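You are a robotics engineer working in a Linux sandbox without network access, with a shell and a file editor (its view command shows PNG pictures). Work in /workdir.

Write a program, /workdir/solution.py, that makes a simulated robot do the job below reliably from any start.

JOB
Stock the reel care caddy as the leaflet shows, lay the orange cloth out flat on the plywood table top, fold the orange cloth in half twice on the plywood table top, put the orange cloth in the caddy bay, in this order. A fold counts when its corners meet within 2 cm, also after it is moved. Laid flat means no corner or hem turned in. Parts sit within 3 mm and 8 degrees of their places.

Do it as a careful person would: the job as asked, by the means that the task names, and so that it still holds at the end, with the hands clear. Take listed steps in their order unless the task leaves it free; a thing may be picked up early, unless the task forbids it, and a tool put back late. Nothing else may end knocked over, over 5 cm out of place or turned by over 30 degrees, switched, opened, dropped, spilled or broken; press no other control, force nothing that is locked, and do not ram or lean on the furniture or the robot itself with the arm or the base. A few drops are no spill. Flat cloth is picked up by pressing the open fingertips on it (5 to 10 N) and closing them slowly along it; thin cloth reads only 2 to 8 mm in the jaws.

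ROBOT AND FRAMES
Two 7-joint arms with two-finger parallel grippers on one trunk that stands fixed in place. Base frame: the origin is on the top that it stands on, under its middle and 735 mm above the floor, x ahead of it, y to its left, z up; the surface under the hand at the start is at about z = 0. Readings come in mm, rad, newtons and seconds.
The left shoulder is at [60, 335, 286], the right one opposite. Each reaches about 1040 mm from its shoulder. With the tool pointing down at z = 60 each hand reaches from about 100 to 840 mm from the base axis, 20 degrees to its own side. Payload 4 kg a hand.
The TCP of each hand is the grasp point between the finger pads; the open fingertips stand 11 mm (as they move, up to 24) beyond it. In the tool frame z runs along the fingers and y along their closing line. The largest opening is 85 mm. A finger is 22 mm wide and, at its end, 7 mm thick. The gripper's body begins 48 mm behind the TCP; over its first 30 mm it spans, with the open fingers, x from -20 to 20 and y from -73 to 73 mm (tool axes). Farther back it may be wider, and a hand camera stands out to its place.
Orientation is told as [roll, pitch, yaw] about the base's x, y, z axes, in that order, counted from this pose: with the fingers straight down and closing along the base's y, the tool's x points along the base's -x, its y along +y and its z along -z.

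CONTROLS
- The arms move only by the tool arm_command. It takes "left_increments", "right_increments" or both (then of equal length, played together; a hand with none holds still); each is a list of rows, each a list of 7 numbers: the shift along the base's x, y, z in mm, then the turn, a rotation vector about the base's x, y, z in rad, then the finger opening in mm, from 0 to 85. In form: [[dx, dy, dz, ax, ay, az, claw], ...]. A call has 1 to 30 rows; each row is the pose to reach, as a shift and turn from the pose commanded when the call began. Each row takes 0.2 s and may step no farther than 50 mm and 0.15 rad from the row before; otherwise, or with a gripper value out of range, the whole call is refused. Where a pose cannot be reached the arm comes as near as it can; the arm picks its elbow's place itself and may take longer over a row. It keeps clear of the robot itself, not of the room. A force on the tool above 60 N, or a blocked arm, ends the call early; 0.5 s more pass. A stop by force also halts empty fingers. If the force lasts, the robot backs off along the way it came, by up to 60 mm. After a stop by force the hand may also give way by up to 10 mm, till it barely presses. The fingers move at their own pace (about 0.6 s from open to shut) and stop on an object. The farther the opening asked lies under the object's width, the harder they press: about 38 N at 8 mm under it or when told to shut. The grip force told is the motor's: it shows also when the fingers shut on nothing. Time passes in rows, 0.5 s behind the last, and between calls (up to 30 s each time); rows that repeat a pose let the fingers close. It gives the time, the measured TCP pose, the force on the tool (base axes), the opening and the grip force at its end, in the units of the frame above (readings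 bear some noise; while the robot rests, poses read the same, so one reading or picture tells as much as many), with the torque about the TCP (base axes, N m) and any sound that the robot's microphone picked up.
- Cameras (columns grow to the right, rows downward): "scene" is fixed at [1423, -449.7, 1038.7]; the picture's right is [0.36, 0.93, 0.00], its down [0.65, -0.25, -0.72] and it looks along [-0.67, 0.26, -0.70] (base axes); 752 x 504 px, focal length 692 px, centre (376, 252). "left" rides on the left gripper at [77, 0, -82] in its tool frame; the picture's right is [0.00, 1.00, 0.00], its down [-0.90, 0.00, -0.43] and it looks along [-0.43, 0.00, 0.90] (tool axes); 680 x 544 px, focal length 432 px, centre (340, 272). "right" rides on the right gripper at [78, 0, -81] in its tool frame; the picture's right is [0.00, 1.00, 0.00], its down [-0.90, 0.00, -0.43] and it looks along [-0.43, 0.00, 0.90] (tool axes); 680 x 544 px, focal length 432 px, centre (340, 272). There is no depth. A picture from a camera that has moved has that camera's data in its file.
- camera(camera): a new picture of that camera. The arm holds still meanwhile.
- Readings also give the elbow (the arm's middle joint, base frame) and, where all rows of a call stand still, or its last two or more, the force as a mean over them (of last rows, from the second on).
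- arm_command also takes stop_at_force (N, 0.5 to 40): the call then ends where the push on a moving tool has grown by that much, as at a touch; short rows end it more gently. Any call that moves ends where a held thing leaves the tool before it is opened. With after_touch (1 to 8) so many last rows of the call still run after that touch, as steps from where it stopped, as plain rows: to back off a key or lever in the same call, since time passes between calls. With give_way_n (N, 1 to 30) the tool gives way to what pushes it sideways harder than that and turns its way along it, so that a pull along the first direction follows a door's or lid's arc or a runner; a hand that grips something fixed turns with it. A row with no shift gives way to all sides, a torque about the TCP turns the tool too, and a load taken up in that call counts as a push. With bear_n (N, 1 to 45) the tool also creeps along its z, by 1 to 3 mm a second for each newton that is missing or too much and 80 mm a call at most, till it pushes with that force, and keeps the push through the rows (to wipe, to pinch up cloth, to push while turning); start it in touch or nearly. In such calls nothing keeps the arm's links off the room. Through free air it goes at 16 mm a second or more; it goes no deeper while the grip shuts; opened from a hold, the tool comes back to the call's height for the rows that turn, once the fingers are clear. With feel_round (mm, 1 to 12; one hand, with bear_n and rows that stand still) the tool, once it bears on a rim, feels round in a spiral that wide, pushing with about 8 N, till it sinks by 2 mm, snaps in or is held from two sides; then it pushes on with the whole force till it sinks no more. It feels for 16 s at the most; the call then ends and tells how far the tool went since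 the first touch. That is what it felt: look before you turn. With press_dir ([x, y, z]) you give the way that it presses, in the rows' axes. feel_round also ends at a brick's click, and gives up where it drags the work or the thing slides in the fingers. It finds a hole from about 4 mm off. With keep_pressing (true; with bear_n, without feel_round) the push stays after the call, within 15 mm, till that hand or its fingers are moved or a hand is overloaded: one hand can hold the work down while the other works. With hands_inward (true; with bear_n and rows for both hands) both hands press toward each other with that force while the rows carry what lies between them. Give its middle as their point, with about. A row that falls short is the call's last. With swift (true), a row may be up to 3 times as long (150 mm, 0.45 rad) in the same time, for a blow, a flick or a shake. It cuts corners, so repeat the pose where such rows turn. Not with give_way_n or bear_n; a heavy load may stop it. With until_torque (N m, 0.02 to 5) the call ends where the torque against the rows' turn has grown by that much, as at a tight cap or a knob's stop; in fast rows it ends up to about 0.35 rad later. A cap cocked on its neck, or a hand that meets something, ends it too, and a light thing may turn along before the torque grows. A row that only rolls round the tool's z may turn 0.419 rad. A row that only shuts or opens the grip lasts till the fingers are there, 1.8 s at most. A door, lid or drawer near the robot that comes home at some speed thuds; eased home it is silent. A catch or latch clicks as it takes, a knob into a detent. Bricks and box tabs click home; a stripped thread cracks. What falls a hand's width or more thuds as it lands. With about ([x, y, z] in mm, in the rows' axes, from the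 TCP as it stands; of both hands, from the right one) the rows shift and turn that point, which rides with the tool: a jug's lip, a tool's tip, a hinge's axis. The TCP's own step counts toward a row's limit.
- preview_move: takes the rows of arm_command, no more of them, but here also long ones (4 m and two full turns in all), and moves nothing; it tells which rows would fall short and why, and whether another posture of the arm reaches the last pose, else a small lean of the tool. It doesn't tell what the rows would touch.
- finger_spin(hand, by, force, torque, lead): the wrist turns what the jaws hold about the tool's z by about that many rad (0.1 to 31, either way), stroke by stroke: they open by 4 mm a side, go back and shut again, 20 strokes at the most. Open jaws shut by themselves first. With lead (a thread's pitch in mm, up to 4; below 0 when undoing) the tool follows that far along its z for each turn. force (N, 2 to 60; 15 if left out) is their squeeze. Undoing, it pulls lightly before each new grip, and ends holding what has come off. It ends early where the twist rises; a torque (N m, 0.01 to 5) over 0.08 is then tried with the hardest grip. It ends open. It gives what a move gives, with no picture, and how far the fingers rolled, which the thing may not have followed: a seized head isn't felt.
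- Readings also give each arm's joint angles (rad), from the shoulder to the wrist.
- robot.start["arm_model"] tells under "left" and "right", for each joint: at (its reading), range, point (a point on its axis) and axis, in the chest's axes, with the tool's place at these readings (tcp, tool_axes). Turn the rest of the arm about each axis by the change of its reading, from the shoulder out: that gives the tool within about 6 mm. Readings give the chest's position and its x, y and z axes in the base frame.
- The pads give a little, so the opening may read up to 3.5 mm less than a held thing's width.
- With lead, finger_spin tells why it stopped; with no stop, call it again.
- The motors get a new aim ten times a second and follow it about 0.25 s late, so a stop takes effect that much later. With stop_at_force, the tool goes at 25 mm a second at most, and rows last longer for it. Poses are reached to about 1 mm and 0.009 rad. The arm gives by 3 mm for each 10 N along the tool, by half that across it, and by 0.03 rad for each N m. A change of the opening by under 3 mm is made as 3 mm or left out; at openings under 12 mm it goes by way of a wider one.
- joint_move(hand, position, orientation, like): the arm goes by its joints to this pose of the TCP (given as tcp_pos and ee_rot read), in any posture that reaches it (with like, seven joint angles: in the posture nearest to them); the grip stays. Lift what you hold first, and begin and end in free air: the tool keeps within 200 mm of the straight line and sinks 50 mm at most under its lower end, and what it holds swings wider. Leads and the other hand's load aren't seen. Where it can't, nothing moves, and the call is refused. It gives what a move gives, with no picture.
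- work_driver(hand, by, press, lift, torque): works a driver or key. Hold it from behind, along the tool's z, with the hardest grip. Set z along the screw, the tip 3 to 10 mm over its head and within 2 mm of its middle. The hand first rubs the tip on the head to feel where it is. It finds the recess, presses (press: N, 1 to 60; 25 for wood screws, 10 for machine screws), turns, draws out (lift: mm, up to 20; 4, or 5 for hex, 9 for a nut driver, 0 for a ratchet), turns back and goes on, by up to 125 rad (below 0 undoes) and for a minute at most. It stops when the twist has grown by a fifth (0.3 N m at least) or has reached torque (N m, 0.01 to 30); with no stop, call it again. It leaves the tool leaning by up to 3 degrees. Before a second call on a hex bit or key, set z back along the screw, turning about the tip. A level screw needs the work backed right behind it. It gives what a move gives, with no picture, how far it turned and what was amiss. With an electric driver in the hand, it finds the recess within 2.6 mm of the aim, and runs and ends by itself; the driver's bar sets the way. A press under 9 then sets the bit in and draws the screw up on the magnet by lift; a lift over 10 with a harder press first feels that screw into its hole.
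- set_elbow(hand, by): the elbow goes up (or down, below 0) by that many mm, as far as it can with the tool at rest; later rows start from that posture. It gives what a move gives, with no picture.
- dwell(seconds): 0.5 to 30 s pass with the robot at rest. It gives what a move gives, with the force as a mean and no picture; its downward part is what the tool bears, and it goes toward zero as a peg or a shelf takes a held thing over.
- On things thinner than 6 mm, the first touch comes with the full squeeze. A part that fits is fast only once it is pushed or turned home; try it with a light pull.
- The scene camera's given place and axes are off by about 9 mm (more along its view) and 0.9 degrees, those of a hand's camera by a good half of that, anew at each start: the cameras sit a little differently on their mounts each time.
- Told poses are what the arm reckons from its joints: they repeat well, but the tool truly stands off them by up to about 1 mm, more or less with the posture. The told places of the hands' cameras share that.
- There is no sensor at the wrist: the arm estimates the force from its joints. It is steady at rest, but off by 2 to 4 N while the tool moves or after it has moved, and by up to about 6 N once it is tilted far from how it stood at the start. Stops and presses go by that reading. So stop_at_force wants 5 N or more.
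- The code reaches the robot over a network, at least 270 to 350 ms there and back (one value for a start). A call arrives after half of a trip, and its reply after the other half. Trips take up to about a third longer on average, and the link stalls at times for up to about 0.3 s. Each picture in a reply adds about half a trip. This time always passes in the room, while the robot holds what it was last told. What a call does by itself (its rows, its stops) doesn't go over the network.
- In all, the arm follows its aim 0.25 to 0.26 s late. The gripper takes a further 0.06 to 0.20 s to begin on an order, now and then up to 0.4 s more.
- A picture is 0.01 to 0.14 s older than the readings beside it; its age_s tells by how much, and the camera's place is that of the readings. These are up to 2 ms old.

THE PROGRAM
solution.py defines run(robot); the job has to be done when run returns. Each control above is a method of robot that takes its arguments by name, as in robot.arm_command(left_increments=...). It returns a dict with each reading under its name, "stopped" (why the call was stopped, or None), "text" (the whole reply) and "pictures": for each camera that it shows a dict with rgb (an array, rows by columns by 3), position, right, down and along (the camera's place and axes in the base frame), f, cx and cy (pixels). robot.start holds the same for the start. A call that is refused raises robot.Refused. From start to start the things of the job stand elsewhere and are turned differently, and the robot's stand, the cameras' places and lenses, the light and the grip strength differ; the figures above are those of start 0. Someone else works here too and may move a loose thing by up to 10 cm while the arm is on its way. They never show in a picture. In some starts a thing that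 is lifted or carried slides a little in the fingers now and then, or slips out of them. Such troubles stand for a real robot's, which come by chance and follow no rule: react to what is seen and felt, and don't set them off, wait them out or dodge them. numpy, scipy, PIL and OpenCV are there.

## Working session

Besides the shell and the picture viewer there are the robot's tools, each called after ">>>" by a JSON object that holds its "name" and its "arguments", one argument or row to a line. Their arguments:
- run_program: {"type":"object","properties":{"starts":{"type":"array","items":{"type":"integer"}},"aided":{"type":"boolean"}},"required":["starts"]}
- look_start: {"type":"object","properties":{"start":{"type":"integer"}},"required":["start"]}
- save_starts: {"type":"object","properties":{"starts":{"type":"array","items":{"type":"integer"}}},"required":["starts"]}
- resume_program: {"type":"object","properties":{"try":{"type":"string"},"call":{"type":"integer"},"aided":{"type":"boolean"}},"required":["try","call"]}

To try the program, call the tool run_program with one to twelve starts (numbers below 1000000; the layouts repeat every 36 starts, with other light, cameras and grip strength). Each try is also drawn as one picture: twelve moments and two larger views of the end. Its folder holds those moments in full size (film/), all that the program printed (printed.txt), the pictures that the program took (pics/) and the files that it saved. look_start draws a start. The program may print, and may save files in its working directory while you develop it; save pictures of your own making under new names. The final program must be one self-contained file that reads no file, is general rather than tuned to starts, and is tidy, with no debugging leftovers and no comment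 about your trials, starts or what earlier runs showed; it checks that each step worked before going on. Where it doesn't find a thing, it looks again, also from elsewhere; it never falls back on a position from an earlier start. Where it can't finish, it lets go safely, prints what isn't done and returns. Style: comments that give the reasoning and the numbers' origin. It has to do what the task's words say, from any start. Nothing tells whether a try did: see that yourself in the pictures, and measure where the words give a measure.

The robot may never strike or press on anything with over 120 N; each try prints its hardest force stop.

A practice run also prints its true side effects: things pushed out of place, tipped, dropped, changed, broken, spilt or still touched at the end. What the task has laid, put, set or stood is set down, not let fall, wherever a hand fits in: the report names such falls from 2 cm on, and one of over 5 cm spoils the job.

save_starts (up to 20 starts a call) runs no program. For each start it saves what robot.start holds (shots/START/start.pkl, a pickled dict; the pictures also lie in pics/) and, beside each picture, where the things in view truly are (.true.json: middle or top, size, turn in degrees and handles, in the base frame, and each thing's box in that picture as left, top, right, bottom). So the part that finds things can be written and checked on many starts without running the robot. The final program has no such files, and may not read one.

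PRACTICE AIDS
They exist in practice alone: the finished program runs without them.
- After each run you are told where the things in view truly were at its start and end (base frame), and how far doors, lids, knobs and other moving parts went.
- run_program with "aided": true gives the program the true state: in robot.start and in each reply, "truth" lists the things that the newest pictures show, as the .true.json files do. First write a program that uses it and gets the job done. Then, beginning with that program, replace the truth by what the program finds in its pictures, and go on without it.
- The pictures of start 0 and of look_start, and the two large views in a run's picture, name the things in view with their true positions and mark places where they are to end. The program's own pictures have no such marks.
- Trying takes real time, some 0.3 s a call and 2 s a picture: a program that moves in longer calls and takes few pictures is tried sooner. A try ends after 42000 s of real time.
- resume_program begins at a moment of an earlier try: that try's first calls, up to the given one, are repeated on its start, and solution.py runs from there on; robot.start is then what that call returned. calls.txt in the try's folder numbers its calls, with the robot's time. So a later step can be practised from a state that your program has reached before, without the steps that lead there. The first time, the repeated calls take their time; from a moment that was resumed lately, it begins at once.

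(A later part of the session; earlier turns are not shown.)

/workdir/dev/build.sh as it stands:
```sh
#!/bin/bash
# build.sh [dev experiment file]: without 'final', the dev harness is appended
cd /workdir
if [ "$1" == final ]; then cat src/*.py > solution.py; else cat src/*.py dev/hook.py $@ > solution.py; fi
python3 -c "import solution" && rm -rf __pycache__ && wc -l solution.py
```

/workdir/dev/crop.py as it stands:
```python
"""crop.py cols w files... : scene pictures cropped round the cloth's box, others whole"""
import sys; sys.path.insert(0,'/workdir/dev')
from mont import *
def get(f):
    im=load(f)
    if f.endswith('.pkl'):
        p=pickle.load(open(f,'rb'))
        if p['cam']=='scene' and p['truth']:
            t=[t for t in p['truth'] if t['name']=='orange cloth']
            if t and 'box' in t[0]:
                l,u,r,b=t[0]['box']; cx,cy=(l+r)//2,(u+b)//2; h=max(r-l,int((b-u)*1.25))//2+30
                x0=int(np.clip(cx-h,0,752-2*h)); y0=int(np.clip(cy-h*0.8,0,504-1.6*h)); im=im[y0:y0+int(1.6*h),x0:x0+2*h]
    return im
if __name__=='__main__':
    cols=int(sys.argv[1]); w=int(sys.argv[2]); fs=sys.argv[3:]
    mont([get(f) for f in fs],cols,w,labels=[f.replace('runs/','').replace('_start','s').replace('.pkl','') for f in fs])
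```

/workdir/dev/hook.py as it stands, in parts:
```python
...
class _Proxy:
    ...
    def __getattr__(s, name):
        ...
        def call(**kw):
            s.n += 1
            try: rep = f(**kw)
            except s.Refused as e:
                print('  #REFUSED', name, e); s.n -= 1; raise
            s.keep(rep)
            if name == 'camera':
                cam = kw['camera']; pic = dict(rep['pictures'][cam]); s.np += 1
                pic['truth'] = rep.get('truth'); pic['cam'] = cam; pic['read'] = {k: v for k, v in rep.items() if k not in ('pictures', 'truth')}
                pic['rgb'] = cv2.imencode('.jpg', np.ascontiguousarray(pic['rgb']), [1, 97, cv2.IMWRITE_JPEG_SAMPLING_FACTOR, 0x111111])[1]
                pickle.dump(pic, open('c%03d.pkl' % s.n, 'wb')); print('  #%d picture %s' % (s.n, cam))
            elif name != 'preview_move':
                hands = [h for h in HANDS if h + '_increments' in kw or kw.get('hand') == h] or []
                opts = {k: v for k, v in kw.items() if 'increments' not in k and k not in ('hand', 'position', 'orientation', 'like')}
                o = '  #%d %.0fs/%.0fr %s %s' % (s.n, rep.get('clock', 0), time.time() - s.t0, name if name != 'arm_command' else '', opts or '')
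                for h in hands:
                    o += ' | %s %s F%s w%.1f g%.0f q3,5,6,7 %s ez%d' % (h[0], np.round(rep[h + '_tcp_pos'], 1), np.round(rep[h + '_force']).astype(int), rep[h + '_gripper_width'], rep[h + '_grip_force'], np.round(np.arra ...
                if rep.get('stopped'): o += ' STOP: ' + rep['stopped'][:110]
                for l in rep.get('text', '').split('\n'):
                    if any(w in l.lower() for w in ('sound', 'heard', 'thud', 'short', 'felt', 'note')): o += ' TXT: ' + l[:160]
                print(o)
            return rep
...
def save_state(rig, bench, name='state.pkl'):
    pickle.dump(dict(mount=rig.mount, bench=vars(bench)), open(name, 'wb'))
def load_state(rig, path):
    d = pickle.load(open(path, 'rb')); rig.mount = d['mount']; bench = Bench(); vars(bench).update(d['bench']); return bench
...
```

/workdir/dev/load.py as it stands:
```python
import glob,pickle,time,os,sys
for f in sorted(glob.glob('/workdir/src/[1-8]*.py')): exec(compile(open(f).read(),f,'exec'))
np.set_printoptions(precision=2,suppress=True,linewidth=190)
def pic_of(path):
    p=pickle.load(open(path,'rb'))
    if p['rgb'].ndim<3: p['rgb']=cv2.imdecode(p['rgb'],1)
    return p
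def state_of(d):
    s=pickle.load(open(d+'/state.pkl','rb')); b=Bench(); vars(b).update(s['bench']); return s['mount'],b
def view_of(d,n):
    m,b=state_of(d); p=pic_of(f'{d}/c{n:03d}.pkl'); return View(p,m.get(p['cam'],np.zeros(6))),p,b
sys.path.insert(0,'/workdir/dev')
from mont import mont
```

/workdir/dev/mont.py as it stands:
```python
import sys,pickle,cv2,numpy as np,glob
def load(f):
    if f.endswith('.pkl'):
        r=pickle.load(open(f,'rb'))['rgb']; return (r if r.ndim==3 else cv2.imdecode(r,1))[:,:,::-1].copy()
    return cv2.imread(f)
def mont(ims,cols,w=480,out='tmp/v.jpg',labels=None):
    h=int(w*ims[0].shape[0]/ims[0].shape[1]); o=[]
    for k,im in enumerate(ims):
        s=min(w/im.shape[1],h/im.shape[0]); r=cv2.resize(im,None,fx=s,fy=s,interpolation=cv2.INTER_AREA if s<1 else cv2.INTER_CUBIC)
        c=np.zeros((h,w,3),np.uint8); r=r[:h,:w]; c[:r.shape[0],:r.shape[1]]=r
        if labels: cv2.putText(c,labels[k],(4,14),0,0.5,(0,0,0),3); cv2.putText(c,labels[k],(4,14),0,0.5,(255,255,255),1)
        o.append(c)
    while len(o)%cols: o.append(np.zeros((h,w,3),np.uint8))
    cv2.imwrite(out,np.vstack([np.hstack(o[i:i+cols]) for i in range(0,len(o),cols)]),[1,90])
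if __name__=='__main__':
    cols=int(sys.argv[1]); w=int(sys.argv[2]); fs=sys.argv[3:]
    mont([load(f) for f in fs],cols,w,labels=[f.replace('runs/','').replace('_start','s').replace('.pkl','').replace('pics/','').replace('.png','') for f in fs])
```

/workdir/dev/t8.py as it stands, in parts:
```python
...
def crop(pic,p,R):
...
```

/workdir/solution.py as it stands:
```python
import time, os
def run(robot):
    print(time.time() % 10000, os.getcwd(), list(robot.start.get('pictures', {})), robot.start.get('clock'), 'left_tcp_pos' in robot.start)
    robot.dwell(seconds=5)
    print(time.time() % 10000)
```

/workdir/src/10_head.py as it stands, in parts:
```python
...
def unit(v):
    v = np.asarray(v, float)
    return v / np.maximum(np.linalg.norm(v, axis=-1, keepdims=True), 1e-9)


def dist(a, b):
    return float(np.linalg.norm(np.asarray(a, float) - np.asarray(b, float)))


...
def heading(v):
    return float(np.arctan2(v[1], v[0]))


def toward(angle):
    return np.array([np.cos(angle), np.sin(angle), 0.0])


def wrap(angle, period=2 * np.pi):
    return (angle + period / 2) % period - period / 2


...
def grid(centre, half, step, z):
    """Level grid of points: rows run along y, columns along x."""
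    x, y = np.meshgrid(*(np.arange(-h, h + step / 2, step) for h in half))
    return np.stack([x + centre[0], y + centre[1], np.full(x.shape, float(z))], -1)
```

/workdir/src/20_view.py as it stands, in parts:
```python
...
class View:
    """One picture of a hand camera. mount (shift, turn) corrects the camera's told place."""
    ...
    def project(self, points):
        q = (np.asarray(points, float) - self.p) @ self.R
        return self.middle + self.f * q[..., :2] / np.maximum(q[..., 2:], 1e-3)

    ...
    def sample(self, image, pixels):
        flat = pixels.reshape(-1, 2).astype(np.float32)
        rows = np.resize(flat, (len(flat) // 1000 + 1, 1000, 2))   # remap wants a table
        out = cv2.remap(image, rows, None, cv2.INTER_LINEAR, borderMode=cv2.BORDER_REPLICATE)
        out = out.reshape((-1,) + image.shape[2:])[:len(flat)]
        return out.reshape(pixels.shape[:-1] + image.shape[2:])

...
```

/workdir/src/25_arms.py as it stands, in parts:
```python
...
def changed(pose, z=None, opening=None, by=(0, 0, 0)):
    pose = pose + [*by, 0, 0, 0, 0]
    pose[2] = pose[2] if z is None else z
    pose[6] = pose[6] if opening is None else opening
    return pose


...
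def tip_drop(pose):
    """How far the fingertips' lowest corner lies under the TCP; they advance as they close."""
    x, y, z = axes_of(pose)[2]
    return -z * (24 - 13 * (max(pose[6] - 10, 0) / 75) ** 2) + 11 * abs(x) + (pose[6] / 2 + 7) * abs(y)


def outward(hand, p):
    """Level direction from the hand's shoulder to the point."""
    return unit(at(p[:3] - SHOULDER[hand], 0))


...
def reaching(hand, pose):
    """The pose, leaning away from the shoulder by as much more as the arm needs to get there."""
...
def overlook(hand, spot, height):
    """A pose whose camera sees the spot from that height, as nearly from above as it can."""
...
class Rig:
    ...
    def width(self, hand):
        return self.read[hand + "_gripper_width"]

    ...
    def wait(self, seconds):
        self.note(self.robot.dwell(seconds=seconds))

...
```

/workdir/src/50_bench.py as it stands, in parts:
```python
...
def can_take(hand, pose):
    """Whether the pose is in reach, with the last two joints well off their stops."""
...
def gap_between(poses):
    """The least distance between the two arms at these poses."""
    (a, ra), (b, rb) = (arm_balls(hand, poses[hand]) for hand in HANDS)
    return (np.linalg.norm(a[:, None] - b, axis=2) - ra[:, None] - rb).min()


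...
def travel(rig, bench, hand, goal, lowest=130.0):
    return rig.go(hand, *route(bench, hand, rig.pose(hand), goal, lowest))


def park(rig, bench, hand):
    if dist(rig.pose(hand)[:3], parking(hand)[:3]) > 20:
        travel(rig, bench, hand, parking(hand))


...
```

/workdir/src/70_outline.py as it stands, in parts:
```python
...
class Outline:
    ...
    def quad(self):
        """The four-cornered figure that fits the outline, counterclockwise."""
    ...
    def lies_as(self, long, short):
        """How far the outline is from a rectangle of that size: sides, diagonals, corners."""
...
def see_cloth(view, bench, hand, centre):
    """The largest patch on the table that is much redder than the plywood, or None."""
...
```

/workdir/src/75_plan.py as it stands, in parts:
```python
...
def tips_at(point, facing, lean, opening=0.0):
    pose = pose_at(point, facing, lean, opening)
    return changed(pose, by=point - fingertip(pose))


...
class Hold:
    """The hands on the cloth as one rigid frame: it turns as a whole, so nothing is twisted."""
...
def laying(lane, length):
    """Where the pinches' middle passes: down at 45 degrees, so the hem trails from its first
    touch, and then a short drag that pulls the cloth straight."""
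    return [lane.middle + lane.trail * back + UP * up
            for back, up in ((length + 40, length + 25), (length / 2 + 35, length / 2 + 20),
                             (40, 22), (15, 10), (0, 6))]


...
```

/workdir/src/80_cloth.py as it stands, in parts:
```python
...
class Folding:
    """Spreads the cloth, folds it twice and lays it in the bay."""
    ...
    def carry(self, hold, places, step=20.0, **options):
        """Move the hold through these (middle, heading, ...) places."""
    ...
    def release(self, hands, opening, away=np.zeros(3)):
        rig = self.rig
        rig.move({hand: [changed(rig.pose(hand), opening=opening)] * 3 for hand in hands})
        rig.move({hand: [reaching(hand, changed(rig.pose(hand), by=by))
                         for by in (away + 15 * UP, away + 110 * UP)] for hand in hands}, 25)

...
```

>>> {"name": "resume_program", "arguments": {
  "try": "010_start0",
  "call": 1,
  "aided": true
}}

```text
start 0: the program ran to its end; ended at 8 s after 1 calls; force stops 0; side effects: none; picture: runs/012_start0/film.png
truly, at the start (base frame, mm): grease jar middle [515.0, -77.0, 32.0], turned 42.0 degrees; polish jar middle [375.0, -77.0, 36.0], turned -42.0 degrees; cleaner bottle middle [445.0, -80.0, 52.0], turned 0.0 degrees; reel oil bottle middle [540.0, 8.0, 49.0], turned 57.0 degrees; swab tube middle [413.0, 6.0, 49.0], turned -19.0 degrees; wax stick middle [350.0, 3.0, 40.0], turned -57.0 degrees; graphite tube middle [477.0, 10.0, 46.0], turned 19.0 degrees; orange cloth middle [895.0, 69.0, 21.0], its own corners [[830.0, -16.0, 7.0], [904.0, 41.0, 1.0], [997.0, -5.0, 10.0], [840.0, 196.0, 1.0]], 29% lying open; plywood table top top [445.0, -2.0, 0.0], turned 0.0 degrees; caddy bay top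 [445.0, -28.0, 8.0], turned 0.0 degrees; caddy leaflet middle [418.0, 261.0, 133.0], turned 0.0 degrees; reel care caddy middle [445.0, -2.0, 14.0], turned 0.0 degrees
truly, at the end (base frame, mm): grease jar middle [515.0, -77.0, 32.0], turned 42.0 degrees; polish jar middle [375.0, -77.0, 36.0], turned -42.0 degrees; cleaner bottle middle [445.0, -80.0, 52.0], turned 0.0 degrees; reel oil bottle middle [540.0, 8.0, 49.0], turned 57.0 degrees; swab tube middle [413.0, 6.0, 49.0], turned -19.0 degrees; wax stick middle [350.0, 3.0, 40.0], turned -57.0 degrees; graphite tube middle [477.0, 10.0, 46.0], turned 19.0 degrees; orange cloth middle [895.0, 69.0, 21.0], its own corners [[830.0, -16.0, 7.0], [904.0, 41.0, 1.0], [997.0, -5.0, 10.0], [840.0, 196.0, 1.0]], 29% lying open; plywood table top top [445.0, -2.0, 0.0], turned 0.0 degrees; caddy bay top [445.0, -28.0, 8.0], turned 0.0 degrees; caddy leaflet middle [418.0, 261.0, 133.0], turned 0.0 degrees
4772.665149927139 /workdir/runs/012_start0 [] 1.9 True
4780.59063911438
```

```bash
cd /workdir; cat > dev/lab.py <<'E'
# ======================= lab helpers (aided, resumed)
def lab_start(robot, run='009'):
    start = int(os.getcwd().split('start')[-1]); rig = Rig(robot); bench = load_state(rig, f'/workdir/runs/{run}_start{start}/state.pkl'); save_state(rig, bench)
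    rig.wait(0.5)
    for h in HANDS: rig.opening[h] = 0.0 if rig.width(h) < 9 else float(min(85, round(rig.width(h))))
    return rig, bench
def truth(tag, cam='scene'):
    PROXY.camera(camera=cam); t = PROXY.truth.get('orange cloth'); o = np.array(t['own_corners'])
    print('TRUTH' if cam != 'scene' else 'truth', tag, 'open', t['lies_open'], 'top', t.get('top_z'), o.astype(int).tolist(), 'sides', np.linalg.norm(o - np.roll(o, 1, 0), axis=1).round(), 'diag', round(dist(o[0], o[2])), round(dist(o[1], o[3])))
    return o
def lab_pose(hand, point, closing, opening, lean=None):
    best = None
    for facing in (closing - np.pi / 2, closing + np.pi / 2):
        twist = wrap(facing - heading(outward(hand, point)))
        for l in ([lean] if lean is not None else np.radians([0, 8, -8, 16, -16, 24, -24, 32, -32, 40, -40])):
            pose = tips_at(at(point, 1), facing, toward(facing) * l if lean is None else l, opening); pose[2] = 1 + tip_drop(pose)
            c = 3 * np.sum(np.square(l)) + 0.03 * twist ** 2 + 100 * (not can_take(hand, pose))
            if best is None or c < best[0]: best = c, pose
    return best[1]
def lab_pinch(rig, bench, hand, pose, force=7, shift=np.zeros(3), steps=6, settle=5):
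    if dist(rig.pose(hand)[:2], pose[:2]) > 250: travel(rig, bench, hand, reaching(hand, changed(pose, by=70 * UP)))
    else: rig.go(hand, changed(rig.pose(hand), z=max(rig.pose(hand)[2], 70)), reaching(hand, changed(pose, by=45 * UP)))
    rig.go(hand, changed(pose, by=15 * UP), changed(pose, by=3 * UP), step=12)
    here = rig.pose(hand)
    rig.go(hand, *[here] * settle, *(changed(here, opening=pose[6] * (1 - k), by=shift * k) for k in list(np.linspace(0, 1, steps + 1)[1:]) + [1, 1]), bear_n=force, press_dir=[0, 0, -1])
    w0 = rig.width(hand); rig.go(hand, changed(rig.pose(hand), by=8 * UP))
    print('PINCH', hand, 'opening', pose[6], 'force', force, 'w', w0, rig.width(hand))
def lab_unpinch(rig, hand, opening, shift=np.zeros(3), force=5):
    here = rig.pose(hand)
    rig.go(hand, *[here] * 4, *(changed(here, opening=opening * k, by=shift * k) for k in (0.2, 0.4, 0.6, 0.8, 1, 1)), bear_n=force, press_dir=[0, 0, -1])
    rig.go(hand, changed(rig.pose(hand), by=40 * UP))
E
cat > dev/x3.py <<'E'
def dev_run(robot):
    rig, bench = lab_start(robot); h = 'right'
    o = truth('begin'); A, B = (o[0] + o[3]) / 2, (o[1] + o[2]) / 2; a = unit(at(B - A, 0)); n = np.cross(UP, a); A = at(A, 0)
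    def test(tag, p, closing, opening, force, shift=np.zeros(3), steps=6):
        lab_pinch(rig, bench, h, lab_pose(h, p, closing, opening), force, shift, steps)
        PROXY.camera(camera=h)
        rig.go(h, changed(rig.pose(h), by=25 * UP)); truth(tag + ' lifted'); print('w', rig.width(h)); rig.go(h, changed(rig.pose(h), by=-25 * UP))
        lab_unpinch(rig, h, opening, -shift); truth(tag + ' after')
    test('mid85', A + a * 155 + n * 75, heading(a), 85, 7, steps=8)
    test('open60', A + a * 155 + n * 25, heading(a), 60, 10)
    test('edge short', A + a * 302 + n * 75, heading(a), 50, 7, -a * 25)
    test('edge corner', A + unit(a + n) * 12, heading(a + n), 56, 7, unit(a + n) * 28)
    travel(rig, bench, h, overlook(h, A + a * 155 + n * 75, 450)); truth('end', h)
E
dev/build.sh dev/lab.py dev/x3.py
```

```text
1836 solution.py
```

>>> {"name": "resume_program", "arguments": {
  "try": "010_start24",
  "call": 90,
  "aided": true
}}

```text
start 24: the program ran to its end; ended at 333 s after 48 calls; force stops 0; side effects: none; picture: runs/013_start24/film.png
truly, at the start (base frame, mm): grease jar middle [465.0, -77.0, 32.0], turned 42.0 degrees; polish jar middle [325.0, -77.0, 36.0], turned -42.0 degrees; cleaner bottle middle [395.0, -80.0, 52.0], turned 0.0 degrees; reel oil bottle middle [490.0, 8.0, 49.0], turned 57.0 degrees; swab tube middle [363.0, 6.0, 49.0], turned -19.0 degrees; wax stick middle [300.0, 3.0, 40.0], turned -57.0 degrees; graphite tube middle [427.0, 10.0, 46.0], turned 19.0 degrees; orange cloth middle [845.0, 69.0, 23.0], its own corners [[796.0, -14.0, 8.0], [857.0, 46.0, 1.0], [923.0, 28.0, 1.0], [770.0, 147.0, 1.0]], 23% lying open; plywood table top top [395.0, -2.0, 0.0], turned 0.0 degrees; caddy bay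 top [395.0, -28.0, 8.0], turned 0.0 degrees; caddy leaflet middle [401.0, 266.0, 133.0], turned 0.0 degrees; reel care caddy middle [395.0, -2.0, 14.0], turned 0.0 degrees
truly, at the end (base frame, mm): grease jar middle [465.0, -77.0, 32.0], turned 42.0 degrees; polish jar middle [325.0, -77.0, 36.0], turned -42.0 degrees; cleaner bottle middle [395.0, -80.0, 52.0], turned 0.0 degrees; reel oil bottle middle [490.0, 8.0, 49.0], turned 57.0 degrees; swab tube middle [363.0, 6.0, 49.0], turned -19.0 degrees; wax stick middle [300.0, 3.0, 40.0], turned -57.0 degrees; graphite tube middle [427.0, 10.0, 46.0], turned 19.0 degrees; orange cloth middle [474.0, -251.0, 8.0], its own corners [[402.0, -368.0, 5.0], [584.0, -319.0, 3.0], [592.0, -318.0, 1.0], [404.0, -355.0, 2.0]], 40% lying open; plywood table top top [395.0, -2.0, 0.0], turned 0.0 degrees; caddy bay top [395.0, -28.0, 8.0], turned 0.0 degrees; caddy leaflet middle [401.0, 266.0, 133.0], turned 0.0 degrees; reel care caddy middle [395.0, -2.0, 14.0], turned 0.0 degrees
```

```bash
cd /workdir; cat > dev/lg.sh <<'E'
#!/bin/bash
# lg.sh run_dir : compact log
sed 's/q3,5,6,7 \[[^]]*\] ez[0-9]*//g; s/, .press_dir.: \[0, 0, -1\]//' /workdir/runs/$1/log.txt | cut -c1-${2:-200}
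E
chmod +x dev/lg.sh; dev/lg.sh 013_start24 | grep -E "truth|TRUTH|PINCH|^w|bear|STOP|picture|Error"
```

```text
  #2 picture scene
truth begin open 0.5 top 25.0 [[324, -340, 2], [630, -298, 3], [641, -291, 1], [330, -328, 1]] sides [ 13. 309.  13. 313.] diag 321 302
  #5 246s/81r  {'bear_n': 7} | r [ 472.  -239.3   26. ] F[4 2 7] w3.6 g14 
PINCH right opening 85.0 force 7 w 3.6 3.6
  #7 picture right
  #9 picture scene
truth mid85 lifted open 0.34 top 65.0 [[406, -359, 4], [581, -305, 3], [594, -303, 1], [400, -345, 2]] sides [ 15. 183.  13. 198.] diag 196 185
w 3.6
  #11 255s/149r  {'bear_n': 5} | r [ 471.2 -239.4   20.6] F[3 0 2] w85.1 g0 
  #13 picture scene
truth mid85 after open 0.42 top 34.0 [[393, -366, 4], [599, -303, 3], [610, -298, 2], [386, -352, 2]] sides [ 16. 215.  12. 230.] diag 227 219
  #16 270s/202r  {'bear_n': 10} | r [ 477.6 -288.8   27.7] F[ 0 -2 10] w4.8 g36 
PINCH right opening 60.0 force 10 w 4.8 4.5
  #18 picture right
  #20 picture scene
truth open60 lifted open 0.35 top 74.0 [[436, -369, 1], [568, -325, 3], [577, -323, 1], [430, -352, 1]] sides [ 18. 139.   9. 150.] diag 148 141
w 4.5
  #22 284s/288r  {'bear_n': 5} | r [ 476.8 -289.    27.5] F[2 0 2] w60.5 g0 
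  #24 picture scene
truth open60 after open 0.39 top 45.0 [[404, -371, 5], [578, -320, 3], [586, -319, 1], [403, -355, 1]] sides [ 17. 181.   8. 187.] diag 189 178
  #27 297s/326r  {'bear_n': 7} | r [ 593.9 -224.    26.4] F[7 1 7] w0.0 g27 
PINCH right opening 50.0 force 7 w 0.0 0.0
  #29 picture right
  #31 picture scene
truth edge short lifted open 0.4 top 44.0 [[404, -371, 5], [584, -319, 3], [592, -318, 1], [403, -355, 1]] sides [ 17. 187.   8. 193.] diag 195 185
w 0.0
  #33 305s/357r  {'bear_n': 5} | r [ 617.1 -220.8   24.1] F[ 2 -1  3] w50.4 g0 
  #35 picture scene
truth edge short after open 0.4 top 44.0 [[404, -371, 5], [584, -319, 3], [592, -318, 1], [403, -355, 1]] sides [ 17. 187.   8. 193.] diag 195 185
  #38 319s/394r  {'bear_n': 7} | r [ 347.6 -301.    25.4] F[-1 -4  7] w0.0 g29 
PINCH right opening 56.0 force 7 w 0.0 0.0
  #40 picture right
  #42 picture scene
truth edge corner lifted open 0.4 top 44.0 [[404, -371, 5], [584, -319, 3], [592, -318, 1], [403, -354, 1]] sides [ 17. 187.   8. 192.] diag 195 184
w 0.0
  #44 326s/417r  {'bear_n': 5} | r [ 331.1 -322.1   21.2] F[2 0 2] w56.3 g0 
  #46 picture scene
truth edge corner after open 0.4 top 44.0 [[402, -368, 5], [584, -319, 3], [592, -318, 1], [404, -355, 2]] sides [ 13. 188.   8. 192.] diag 197 184
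  #48 picture right
TRUTH end open 0.4 top 44.0 [[402, -368, 5], [584, -319, 3], [592, -318, 1], [404, -355, 2]] sides [ 13. 188.   8. 192.] diag 197 184
```

```bash
cd /workdir; r=runs/013_start24; python3 dev/crop.py 4 400 $r/c007.pkl $r/c009.pkl $r/c013.pkl $r/c018.pkl $r/c020.pkl $r/c024.pkl $r/c029.pkl $r/c048.pkl
```

```text
(no output)
```

View /workdir/tmp/v.jpg

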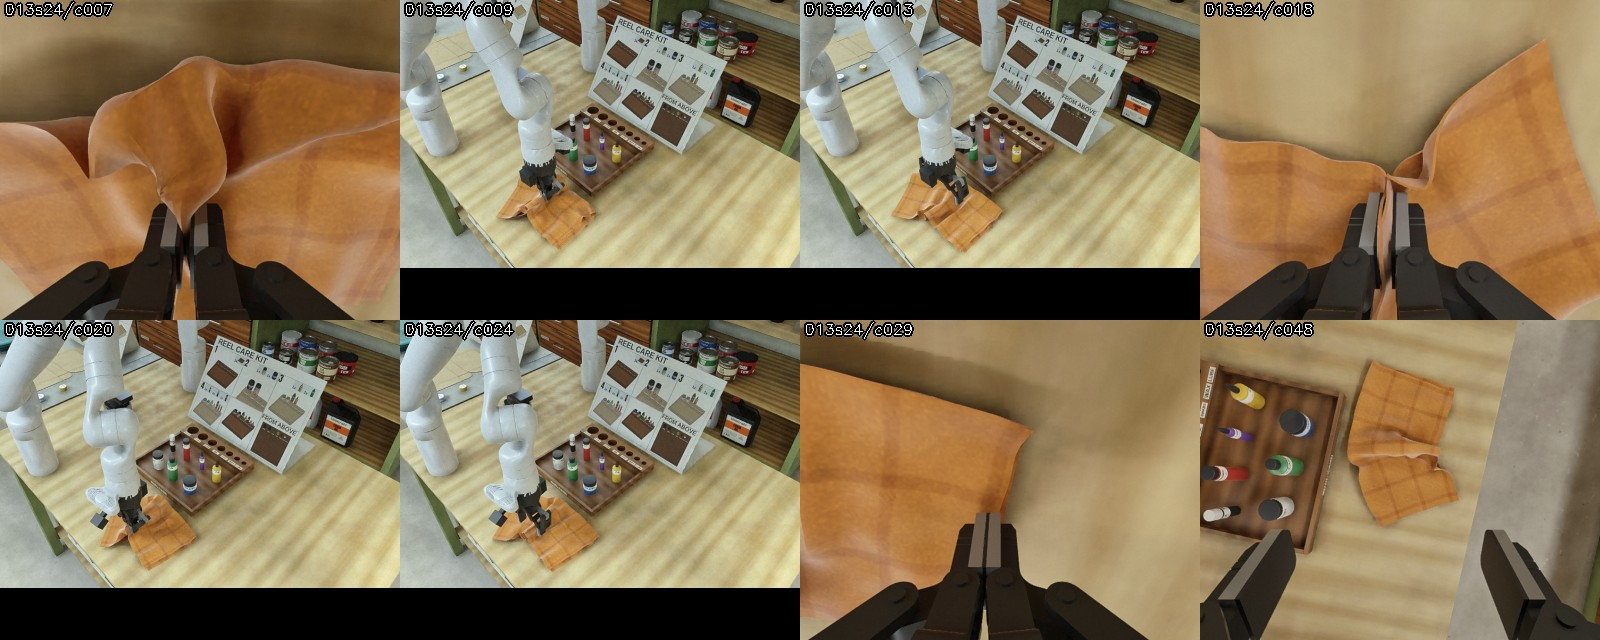

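```bash
cd /workdir; cat >> dev/lab.py <<'E'
def lab_lay(rig, bench, hand, end, trail, length, turn_by=0.0, lean=0.0, rel=30, floor=0.0):
    hold = Hold({hand: rig.pose(hand)}); F = Folding(rig, bench)
    F.carry(hold, [(at(hold.middle, z), hold.heading) for z in (40, length / 2, length + 25)])
    way = [p + floor * UP for p in laying(Lane(at(end, 0), 0, trail), length)]; h0 = hold.heading; m0 = hold.middle
    F.carry(hold, [(m0 + (way[0] - m0) * t, h0 + turn_by * t) for t in np.linspace(0, 1, 6)[1:]]); rig.wait(1.0); truth('hang'); print('w', rig.width(hand))
    F.carry(hold, [(p, hold.heading, trail * lean * (k > 1)) for k, p in enumerate(way)], step=16); truth('laid', hand)
    F.release([hand], rel, -12 * trail)
def lab_look(rig, bench, hand, spot, tag):
    travel(rig, bench, hand, overlook(hand, spot, 420)); o = truth(tag, hand)
    print('spread of corners', max(dist(a, b) for a in o for b in o)); return o, see_cloth(View(PROXY.last, rig.mount[hand]), bench, hand, spot)
E
python3 - <<'E'
import re
s=open('/workdir/dev/hook.py').read()
s=s.replace("pic = dict(rep['pictures'][cam]); s.np += 1","s.last = rep['pictures'][cam]; pic = dict(s.last); s.np += 1")
open('/workdir/dev/hook.py','w').write(s)
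E
cat > dev/x3.py <<'E'
def dev_run(robot):
    rig, bench = lab_start(robot); h = 'right'
    o = truth('begin'); A, B = (o[0] + o[3]) / 2, (o[1] + o[2]) / 2; a = unit(at(B - A, 0)); n = np.cross(UP, a); A = at(A, 0)
    mid = (A + B) / 2 + n * 72 - a * 3
    lab_pinch(rig, bench, h, lab_pose(h, mid, heading(a), 56), 8)
    lab_lay(rig, bench, h, (620, -240), a, 140)
    o, ol = lab_look(rig, bench, h, (690, -230), 'fold2')
    K = at(o.mean(0), 0); d = unit(at(ol.centre, 0) - K)
    lab_pinch(rig, bench, h, lab_pose(h, K + d * 28, heading(d), 76), 8, d * 20)
    lab_lay(rig, bench, h, (770, -200), d, 180)
    lab_look(rig, bench, h, np.array([770, -200, 0]) + d * 90, 'moved')
E
dev/build.sh dev/lab.py dev/x3.py
```

```text
1844 solution.py
```

>>> {"name": "resume_program", "arguments": {
  "try": "010_start24",
  "call": 90,
  "aided": true
}}

```text
start 24: the program ran to its end; ended at 304 s after 30 calls; force stops 0; side effects: none; picture: runs/014_start24/film.png
truly, at the start (base frame, mm): grease jar middle [465.0, -77.0, 32.0], turned 42.0 degrees; polish jar middle [325.0, -77.0, 36.0], turned -42.0 degrees; cleaner bottle middle [395.0, -80.0, 52.0], turned 0.0 degrees; reel oil bottle middle [490.0, 8.0, 49.0], turned 57.0 degrees; swab tube middle [363.0, 6.0, 49.0], turned -19.0 degrees; wax stick middle [300.0, 3.0, 40.0], turned -57.0 degrees; graphite tube middle [427.0, 10.0, 46.0], turned 19.0 degrees; orange cloth middle [845.0, 69.0, 23.0], its own corners [[796.0, -14.0, 8.0], [857.0, 46.0, 1.0], [923.0, 28.0, 1.0], [770.0, 147.0, 1.0]], 23% lying open; plywood table top top [395.0, -2.0, 0.0], turned 0.0 degrees; caddy bay top [395.0, -28.0, 8.0], turned 0.0 degrees; caddy leaflet middle [401.0, 266.0, 133.0], turned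 0.0 degrees; reel care caddy middle [395.0, -2.0, 14.0], turned 0.0 degrees
truly, at the end (base frame, mm): grease jar middle [465.0, -77.0, 32.0], turned 42.0 degrees; polish jar middle [325.0, -77.0, 36.0], turned -42.0 degrees; cleaner bottle middle [395.0, -80.0, 52.0], turned 0.0 degrees; reel oil bottle middle [490.0, 8.0, 49.0], turned 57.0 degrees; swab tube middle [363.0, 6.0, 49.0], turned -19.0 degrees; wax stick middle [300.0, 3.0, 40.0], turned -57.0 degrees; graphite tube middle [427.0, 10.0, 46.0], turned 19.0 degrees; orange cloth middle [731.0, -176.0, 9.0], its own corners [[781.0, -251.0, 1.0], [805.0, -215.0, 1.0], [784.0, -193.0, 1.0], [784.0, -180.0, 1.0]], 25% lying open; plywood table top top [395.0, -2.0, 0.0], turned 0.0 degrees; caddy leaflet middle [401.0, 266.0, 133.0], turned 0.0 degrees; reel care caddy middle [395.0, -2.0, 14.0], turned 0.0 degrees
```

```bash
cd /workdir; cat > dev/res.sh <<'E'
#!/bin/bash
# res.sh [cols w]: summary and montage of the newest run
cd /workdir; d=$(ls runs | tail -1); dev/lg.sh $d | grep -E "truth|TRUTH|PINCH|^w|STOP|Error|spread|TXT|File|NOTE"
python3 dev/crop.py ${1:-4} ${2:-400} $(ls runs/$d/c*.pkl | tail -n +${3:-2})
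E
chmod +x dev/res.sh; dev/res.sh 3 450
```

```text
truth begin open 0.5 top 25.0 [[324, -340, 2], [630, -298, 3], [641, -291, 1], [330, -328, 1]] sides [ 13. 309.  13. 313.] diag 321 302
PINCH right opening 56.0 force 8 w 6.7 2.5
truth hang open 0.1 top 183.0 [[792, -301, 31], [842, -262, 34], [842, -256, 19], [806, -257, 15]] sides [49. 63. 16. 36.] diag 68 41
w 2.5
TRUTH laid open 0.23 top 46.0 [[719, -291, 1], [765, -253, 3], [767, -254, 1], [759, -237, 1]] sides [67. 60.  3. 19.] diag 61 17
TRUTH fold2 open 0.25 top 37.0 [[719, -291, 1], [767, -253, 3], [768, -254, 1], [760, -237, 1]] sides [68. 61.  2. 19.] diag 61 18
spread of corners 67.80117993073571
PINCH right opening 76.0 force 8 w 5.9 4.8
truth hang open 0.13 top 238.0 [[596, -126, 209], [587, -81, 206], [587, -82, 200], [591, -73, 199]] sides [54. 46.  6. 10.] diag 46 11
w 4.8
TRUTH laid open 0.21 top 42.0 [[786, -235, 12], [778, -189, 8], [778, -190, 3], [782, -181, 1]] sides [55. 47.  5. 10.] diag 47 11
TRUTH moved open 0.25 top 31.0 [[781, -251, 1], [805, -215, 1], [784, -193, 1], [784, -180, 1]] sides [71. 43. 30. 13.] diag 58 41
spread of corners 71.06335201775947
```

View /workdir/tmp/v.jpg

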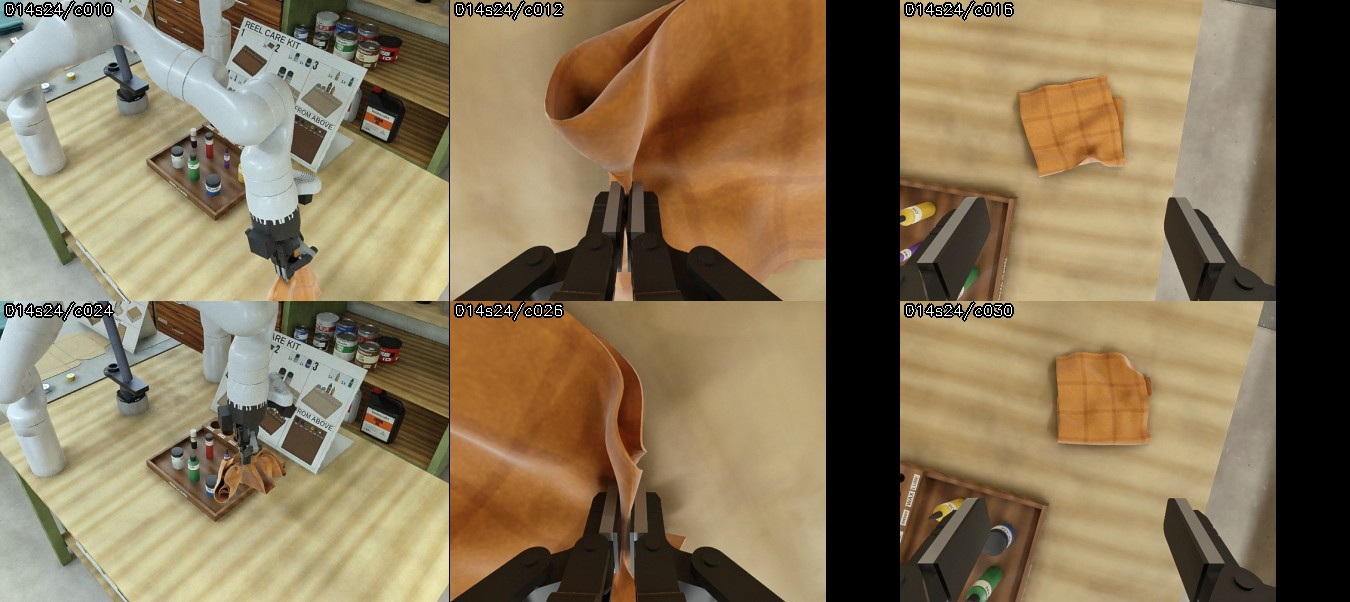

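```bash
cd /workdir; cat >> dev/lab.py <<'E'
def lab_pair(p, q, closing, opening, apart):
    """poses for both hands at p (left) and q (right), leaning apart"""
    d = unit(at(q - p, 0)); poses = {}
    for hand, point, s in (('left', p, 1), ('right', q, -1)):
        best = None
        for facing in (closing - np.pi / 2, closing + np.pi / 2):
            tw = abs(wrap(facing - heading(outward(hand, point))))
            if best is None or tw < best[0]: best = tw, facing
        pose = tips_at(at(point, 1), best[1], d * s * apart, opening); pose[2] = 1 + tip_drop(pose); poses[hand] = pose
    return poses
def lab_lay2(rig, bench, end, trail, length, turn_by=0.0, lean=0.0, rel=30, floor=0.0, poses=None):
    hold = Hold(poses or {h: rig.pose(h) for h in HANDS}); F = Folding(rig, bench)
    F.carry(hold, [(at(hold.middle, z), hold.heading) for z in (40, length / 2, length + 25)])
    way = [p + floor * UP for p in laying(Lane(at(end, 0), 0, trail), length)]; h0 = hold.heading; m0 = hold.middle
    F.carry(hold, [(m0 + (way[0] - m0) * t, h0 + turn_by * t) for t in np.linspace(0, 1, 6)[1:]]); rig.wait(1.0); truth('hang'); print('w', rig.width('left'), rig.width('right'))
    F.carry(hold, [(p, hold.heading, trail * lean * (k > 1)) for k, p in enumerate(way)], step=16); truth('laid', 'right')
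    F.release(HANDS, rel, -12 * trail)
E
cat > dev/x3.py <<'E'
def dev_run(robot):
    rig, bench = lab_start(robot); h = 'right'
    o = truth('begin'); A, B = (o[0] + o[3]) / 2, (o[1] + o[2]) / 2; a = unit(at(B - A, 0)); n = np.cross(UP, a); A = at(A, 0)
    mid = (A + B) / 2 - a * 3
    park(rig, bench, 'right')
    poses = lab_pair(mid + n * 131, mid + n * 20, heading(a), 56, 0.3); print(poses, gap_between(poses))
    for h in HANDS: lab_pinch(rig, bench, h, poses[h], 8)
    lab_lay2(rig, bench, (730, -130), -a * 0 + toward(-0.9 + 0) * 0 + a * -1, 140, poses=poses) if False else lab_lay2(rig, bench, (600, -230), a, 140, poses=poses)
    park(rig, bench, 'left')
    o, ol = lab_look(rig, bench, 'right', (670, -220), 'fold2')
    q = ol.quad(); print('NOTE', q.round(), ol.lies_as(155, 155)); e = sorted(q, key=lambda p: p @ a)[:2]; e.sort(key=lambda p: -p @ n)
    n = unit(e[0] - e[1]); a = np.cross(n, UP)
    park(rig, bench, 'right')
    poses = lab_pair(e[0] - n * 20 + a * 24, e[1] + n * 20 + a * 24, heading(a), 64, 0.3)
    for h in HANDS: lab_pinch(rig, bench, h, poses[h], 8)
    lab_lay2(rig, bench, (610, -200), a, 130, poses=poses)
    park(rig, bench, 'left')
    lab_look(rig, bench, 'right', (680, -190), 'moved')
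E
dev/build.sh dev/lab.py dev/x3.py
```

```text
1868 solution.py
```

>>> {"name": "resume_program", "arguments": {
  "try": "010_start24",
  "call": 90,
  "aided": true
}}

```text
start 24: the program ran to its end; ended at 344 s after 42 calls; force stops 0; side effects: none; picture: runs/015_start24/film.png
truly, at the start (base frame, mm): grease jar middle [465.0, -77.0, 32.0], turned 42.0 degrees; polish jar middle [325.0, -77.0, 36.0], turned -42.0 degrees; cleaner bottle middle [395.0, -80.0, 52.0], turned 0.0 degrees; reel oil bottle middle [490.0, 8.0, 49.0], turned 57.0 degrees; swab tube middle [363.0, 6.0, 49.0], turned -19.0 degrees; wax stick middle [300.0, 3.0, 40.0], turned -57.0 degrees; graphite tube middle [427.0, 10.0, 46.0], turned 19.0 degrees; orange cloth middle [845.0, 69.0, 23.0], its own corners [[796.0, -14.0, 8.0], [857.0, 46.0, 1.0], [923.0, 28.0, 1.0], [770.0, 147.0, 1.0]], 23% lying open; plywood table top top [395.0, -2.0, 0.0], turned 0.0 degrees; caddy bay top [395.0, -28.0, 8.0], turned 0.0 degrees; caddy leaflet middle [401.0, 266.0, 133.0], turned 0.0 degrees; reel care caddy middle [395.0, -2.0, 14.0], turned 0.0 degrees
truly, at the end (base frame, mm): grease jar middle [465.0, -77.0, 32.0], turned 42.0 degrees; polish jar middle [325.0, -77.0, 36.0], turned -42.0 degrees; cleaner bottle middle [395.0, -80.0, 52.0], turned 0.0 degrees; reel oil bottle middle [490.0, 8.0, 49.0], turned 57.0 degrees; swab tube middle [363.0, 6.0, 49.0], turned -19.0 degrees; wax stick middle [300.0, 3.0, 40.0], turned -57.0 degrees; graphite tube middle [427.0, 10.0, 46.0], turned 19.0 degrees; orange cloth middle [654.0, -170.0, 12.0], its own corners [[704.0, -216.0, 1.0], [763.0, -214.0, 5.0], [758.0, -144.0, 1.0], [704.0, -169.0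, 1.0]], 25% lying open; plywood table top top [395.0, -2.0, 0.0], turned 0.0 degrees; caddy bay top [395.0, -28.0, 8.0], turned 0.0 degrees; caddy leaflet middle [401.0, 266.0, 133.0], turned 0.0 degrees; reel care caddy middle [395.0, -2.0, 14.0], turned 0.0 degrees
```

```bash
cd /workdir; dev/res.sh 3 450
```

```text
truth begin open 0.5 top 25.0 [[324, -340, 2], [630, -298, 3], [641, -291, 1], [330, -328, 1]] sides [ 13. 309.  13. 313.] diag 321 302
PINCH left opening 56.0 force 8 w 3.6 3.6
PINCH right opening 56.0 force 8 w 3.9 3.9
truth hang open 0.09 top 194.0 [[759, -264, 45], [806, -283, 45], [809, -276, 22], [786, -239, 28]] sides [41. 51. 24. 44.] diag 56 51
w 3.1 3.9
TRUTH laid open 0.23 top 38.0 [[690, -283, 1], [736, -293, 2], [754, -284, 3], [717, -237, 1]] sides [53. 47. 20. 60.] diag 64 59
TRUTH fold2 open 0.26 top 31.0 [[690, -283, 1], [737, -293, 1], [755, -285, 4], [718, -238, 1]] sides [53. 48. 20. 60.] diag 65 58
spread of corners 65.09992319503918
NOTE [[ 577. -150.    2.]
PINCH left opening 64.0 force 8 w 5.9 5.9
PINCH right opening 64.0 force 8 w 1.7 1.7
truth hang open 0.13 top 205.0 [[711, -198, 42], [834, -174, 43], [834, -169, 42], [740, -158, 52]] sides [ 50. 125.   5.  95.] diag 126 96
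w 5.3 1.1
TRUTH laid open 0.21 top 47.0 [[701, -214, 1], [756, -205, 5], [737, -167, 1], [696, -167, 3]] sides [47. 56. 43. 41.] diag 59 71
TRUTH moved open 0.25 top 34.0 [[704, -216, 1], [763, -214, 5], [758, -144, 1], [704, -169, 1]] sides [47. 59. 70. 60.] diag 90 74
spread of corners 90.0
```

View /workdir/tmp/v.jpg

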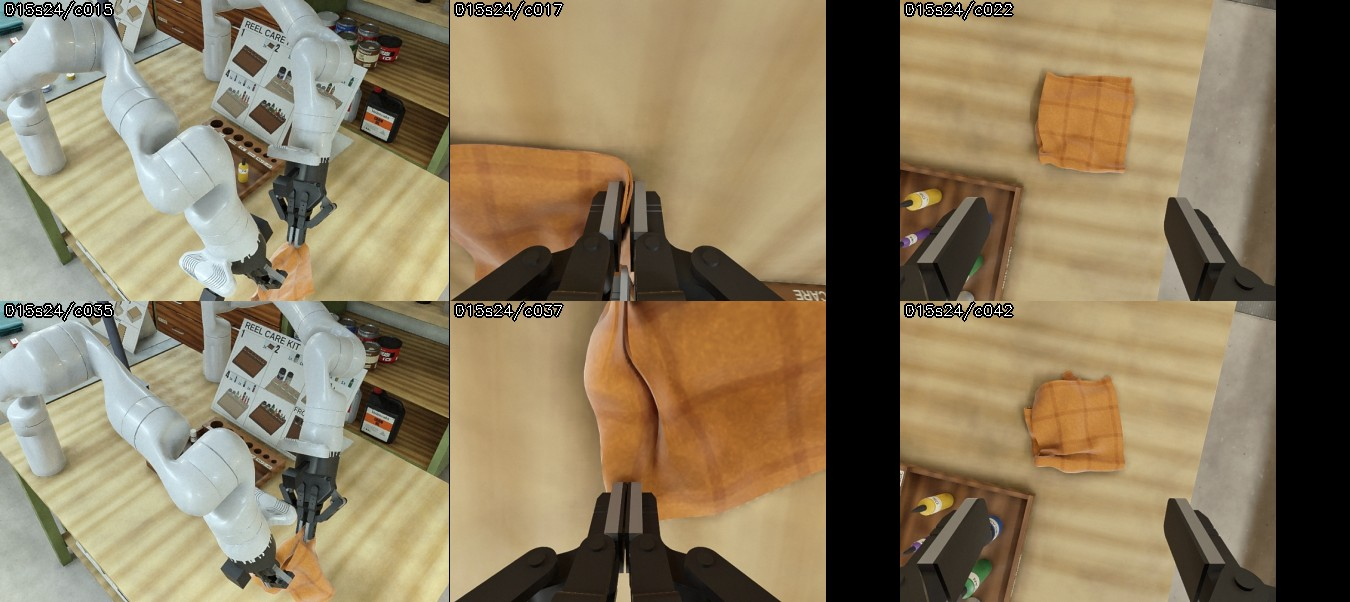

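```bash
cd /workdir; grep -h -H "TRUTH look" runs/010_start*/log.txt | awk '$4>=0.9' | sed 's/runs.010_//; s/.log.txt:TRUTH//' | cut -c1-170; python3 - <<'E'
exec(open('/workdir/dev/load.py').read())
v,p,b=view_of('runs/010_start24',67)
g=grid((730,0),(215,215),0.45,2).transpose(1,0,2)[::-1,::-1]; im=v.sample(v.rgb,v.project(g))[...,::-1].copy()
v,p,b=view_of('runs/015_start24',22)
g=grid((670,-220),(110,110),0.23,4).transpose(1,0,2)[::-1,::-1]; im2=v.sample(v.rgb,v.project(g))[...,::-1].copy()
mont([im,im2],2,800)
E
```

```text
start0 look3 open 0.95 top 14.0 [[583, -201, 1], [886, -222, 2], [906, 91, 1], [598, 95, 1]] sides [296. 304. 314. 308.] diag 435 428
start1 look2 open 0.96 top 16.0 [[458, -569, 8], [722, -398, 6], [544, -138, 1], [363, -340, 1]] sides [248. 315. 315. 271.] diag 440 364
start15 look3 open 0.94 top 17.0 [[477, -580, 6], [698, -390, 12], [519, -156, 12], [362, -380, 1]] sides [231. 292. 295. 274.] diag 426 336
start2 look2 open 0.9 top 29.0 [[969, -157, 2], [723, 37, 7], [538, -214, 3], [784, -367, 6]] sides [280. 313. 312. 290.] diag 435 409
start2 look3 open 0.9 top 21.0 [[946, -42, 2], [659, 10, 1], [557, -224, 4], [849, -334, 1]] sides [308. 292. 255. 312.] diag 429 393
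start24 look2 open 0.97 top 10.0 [[606, -179, 1], [904, -118, 1], [859, 187, 1], [557, 129, 1]] sides [312. 304. 308. 308.] diag 445 426
start3 look2 open 0.95 top 19.0 [[889, -248, 1], [904, 55, 19], [596, 79, 1], [612, -200, 1]] sides [281. 304. 309. 279.] diag 439 388
start3 look3 open 0.94 top 21.0 [[947, -77, 1], [690, 36, 19], [545, -236, 1], [819, -333, 1]] sides [286. 281. 309. 291.] diag 432 391
start3 look4 open 0.98 top 13.0 [[910, 95, 1], [609, 98, 1], [597, -204, 12], [890, -199, 1]] sides [295. 301. 302. 293.] diag 433 409
start4 look4 open 0.91 top 24.0 [[940, -18, 7], [656, 59, 1], [551, -217, 2], [840, -305, 24]] sides [304. 294. 295. 303.] diag 437 409
start5 look2 open 0.93 top 23.0 [[504, -215, 11], [772, -345, 23], [913, -76, 4], [636, -12, 2]] sides [242. 298. 304. 284.] diag 432 360
start6 look2 open 0.95 top 25.0 [[820, -389, 2], [900, -106, 25], [615, 2, 4], [531, -284, 1]] sides [307. 295. 305. 298.] diag 441 410
start7 look2 open 0.94 top 22.0 [[975, -172, 2], [748, 18, 22], [532, -192, 1], [774, -386, 1]] sides [294. 297. 302. 310.] diag 443 405
```

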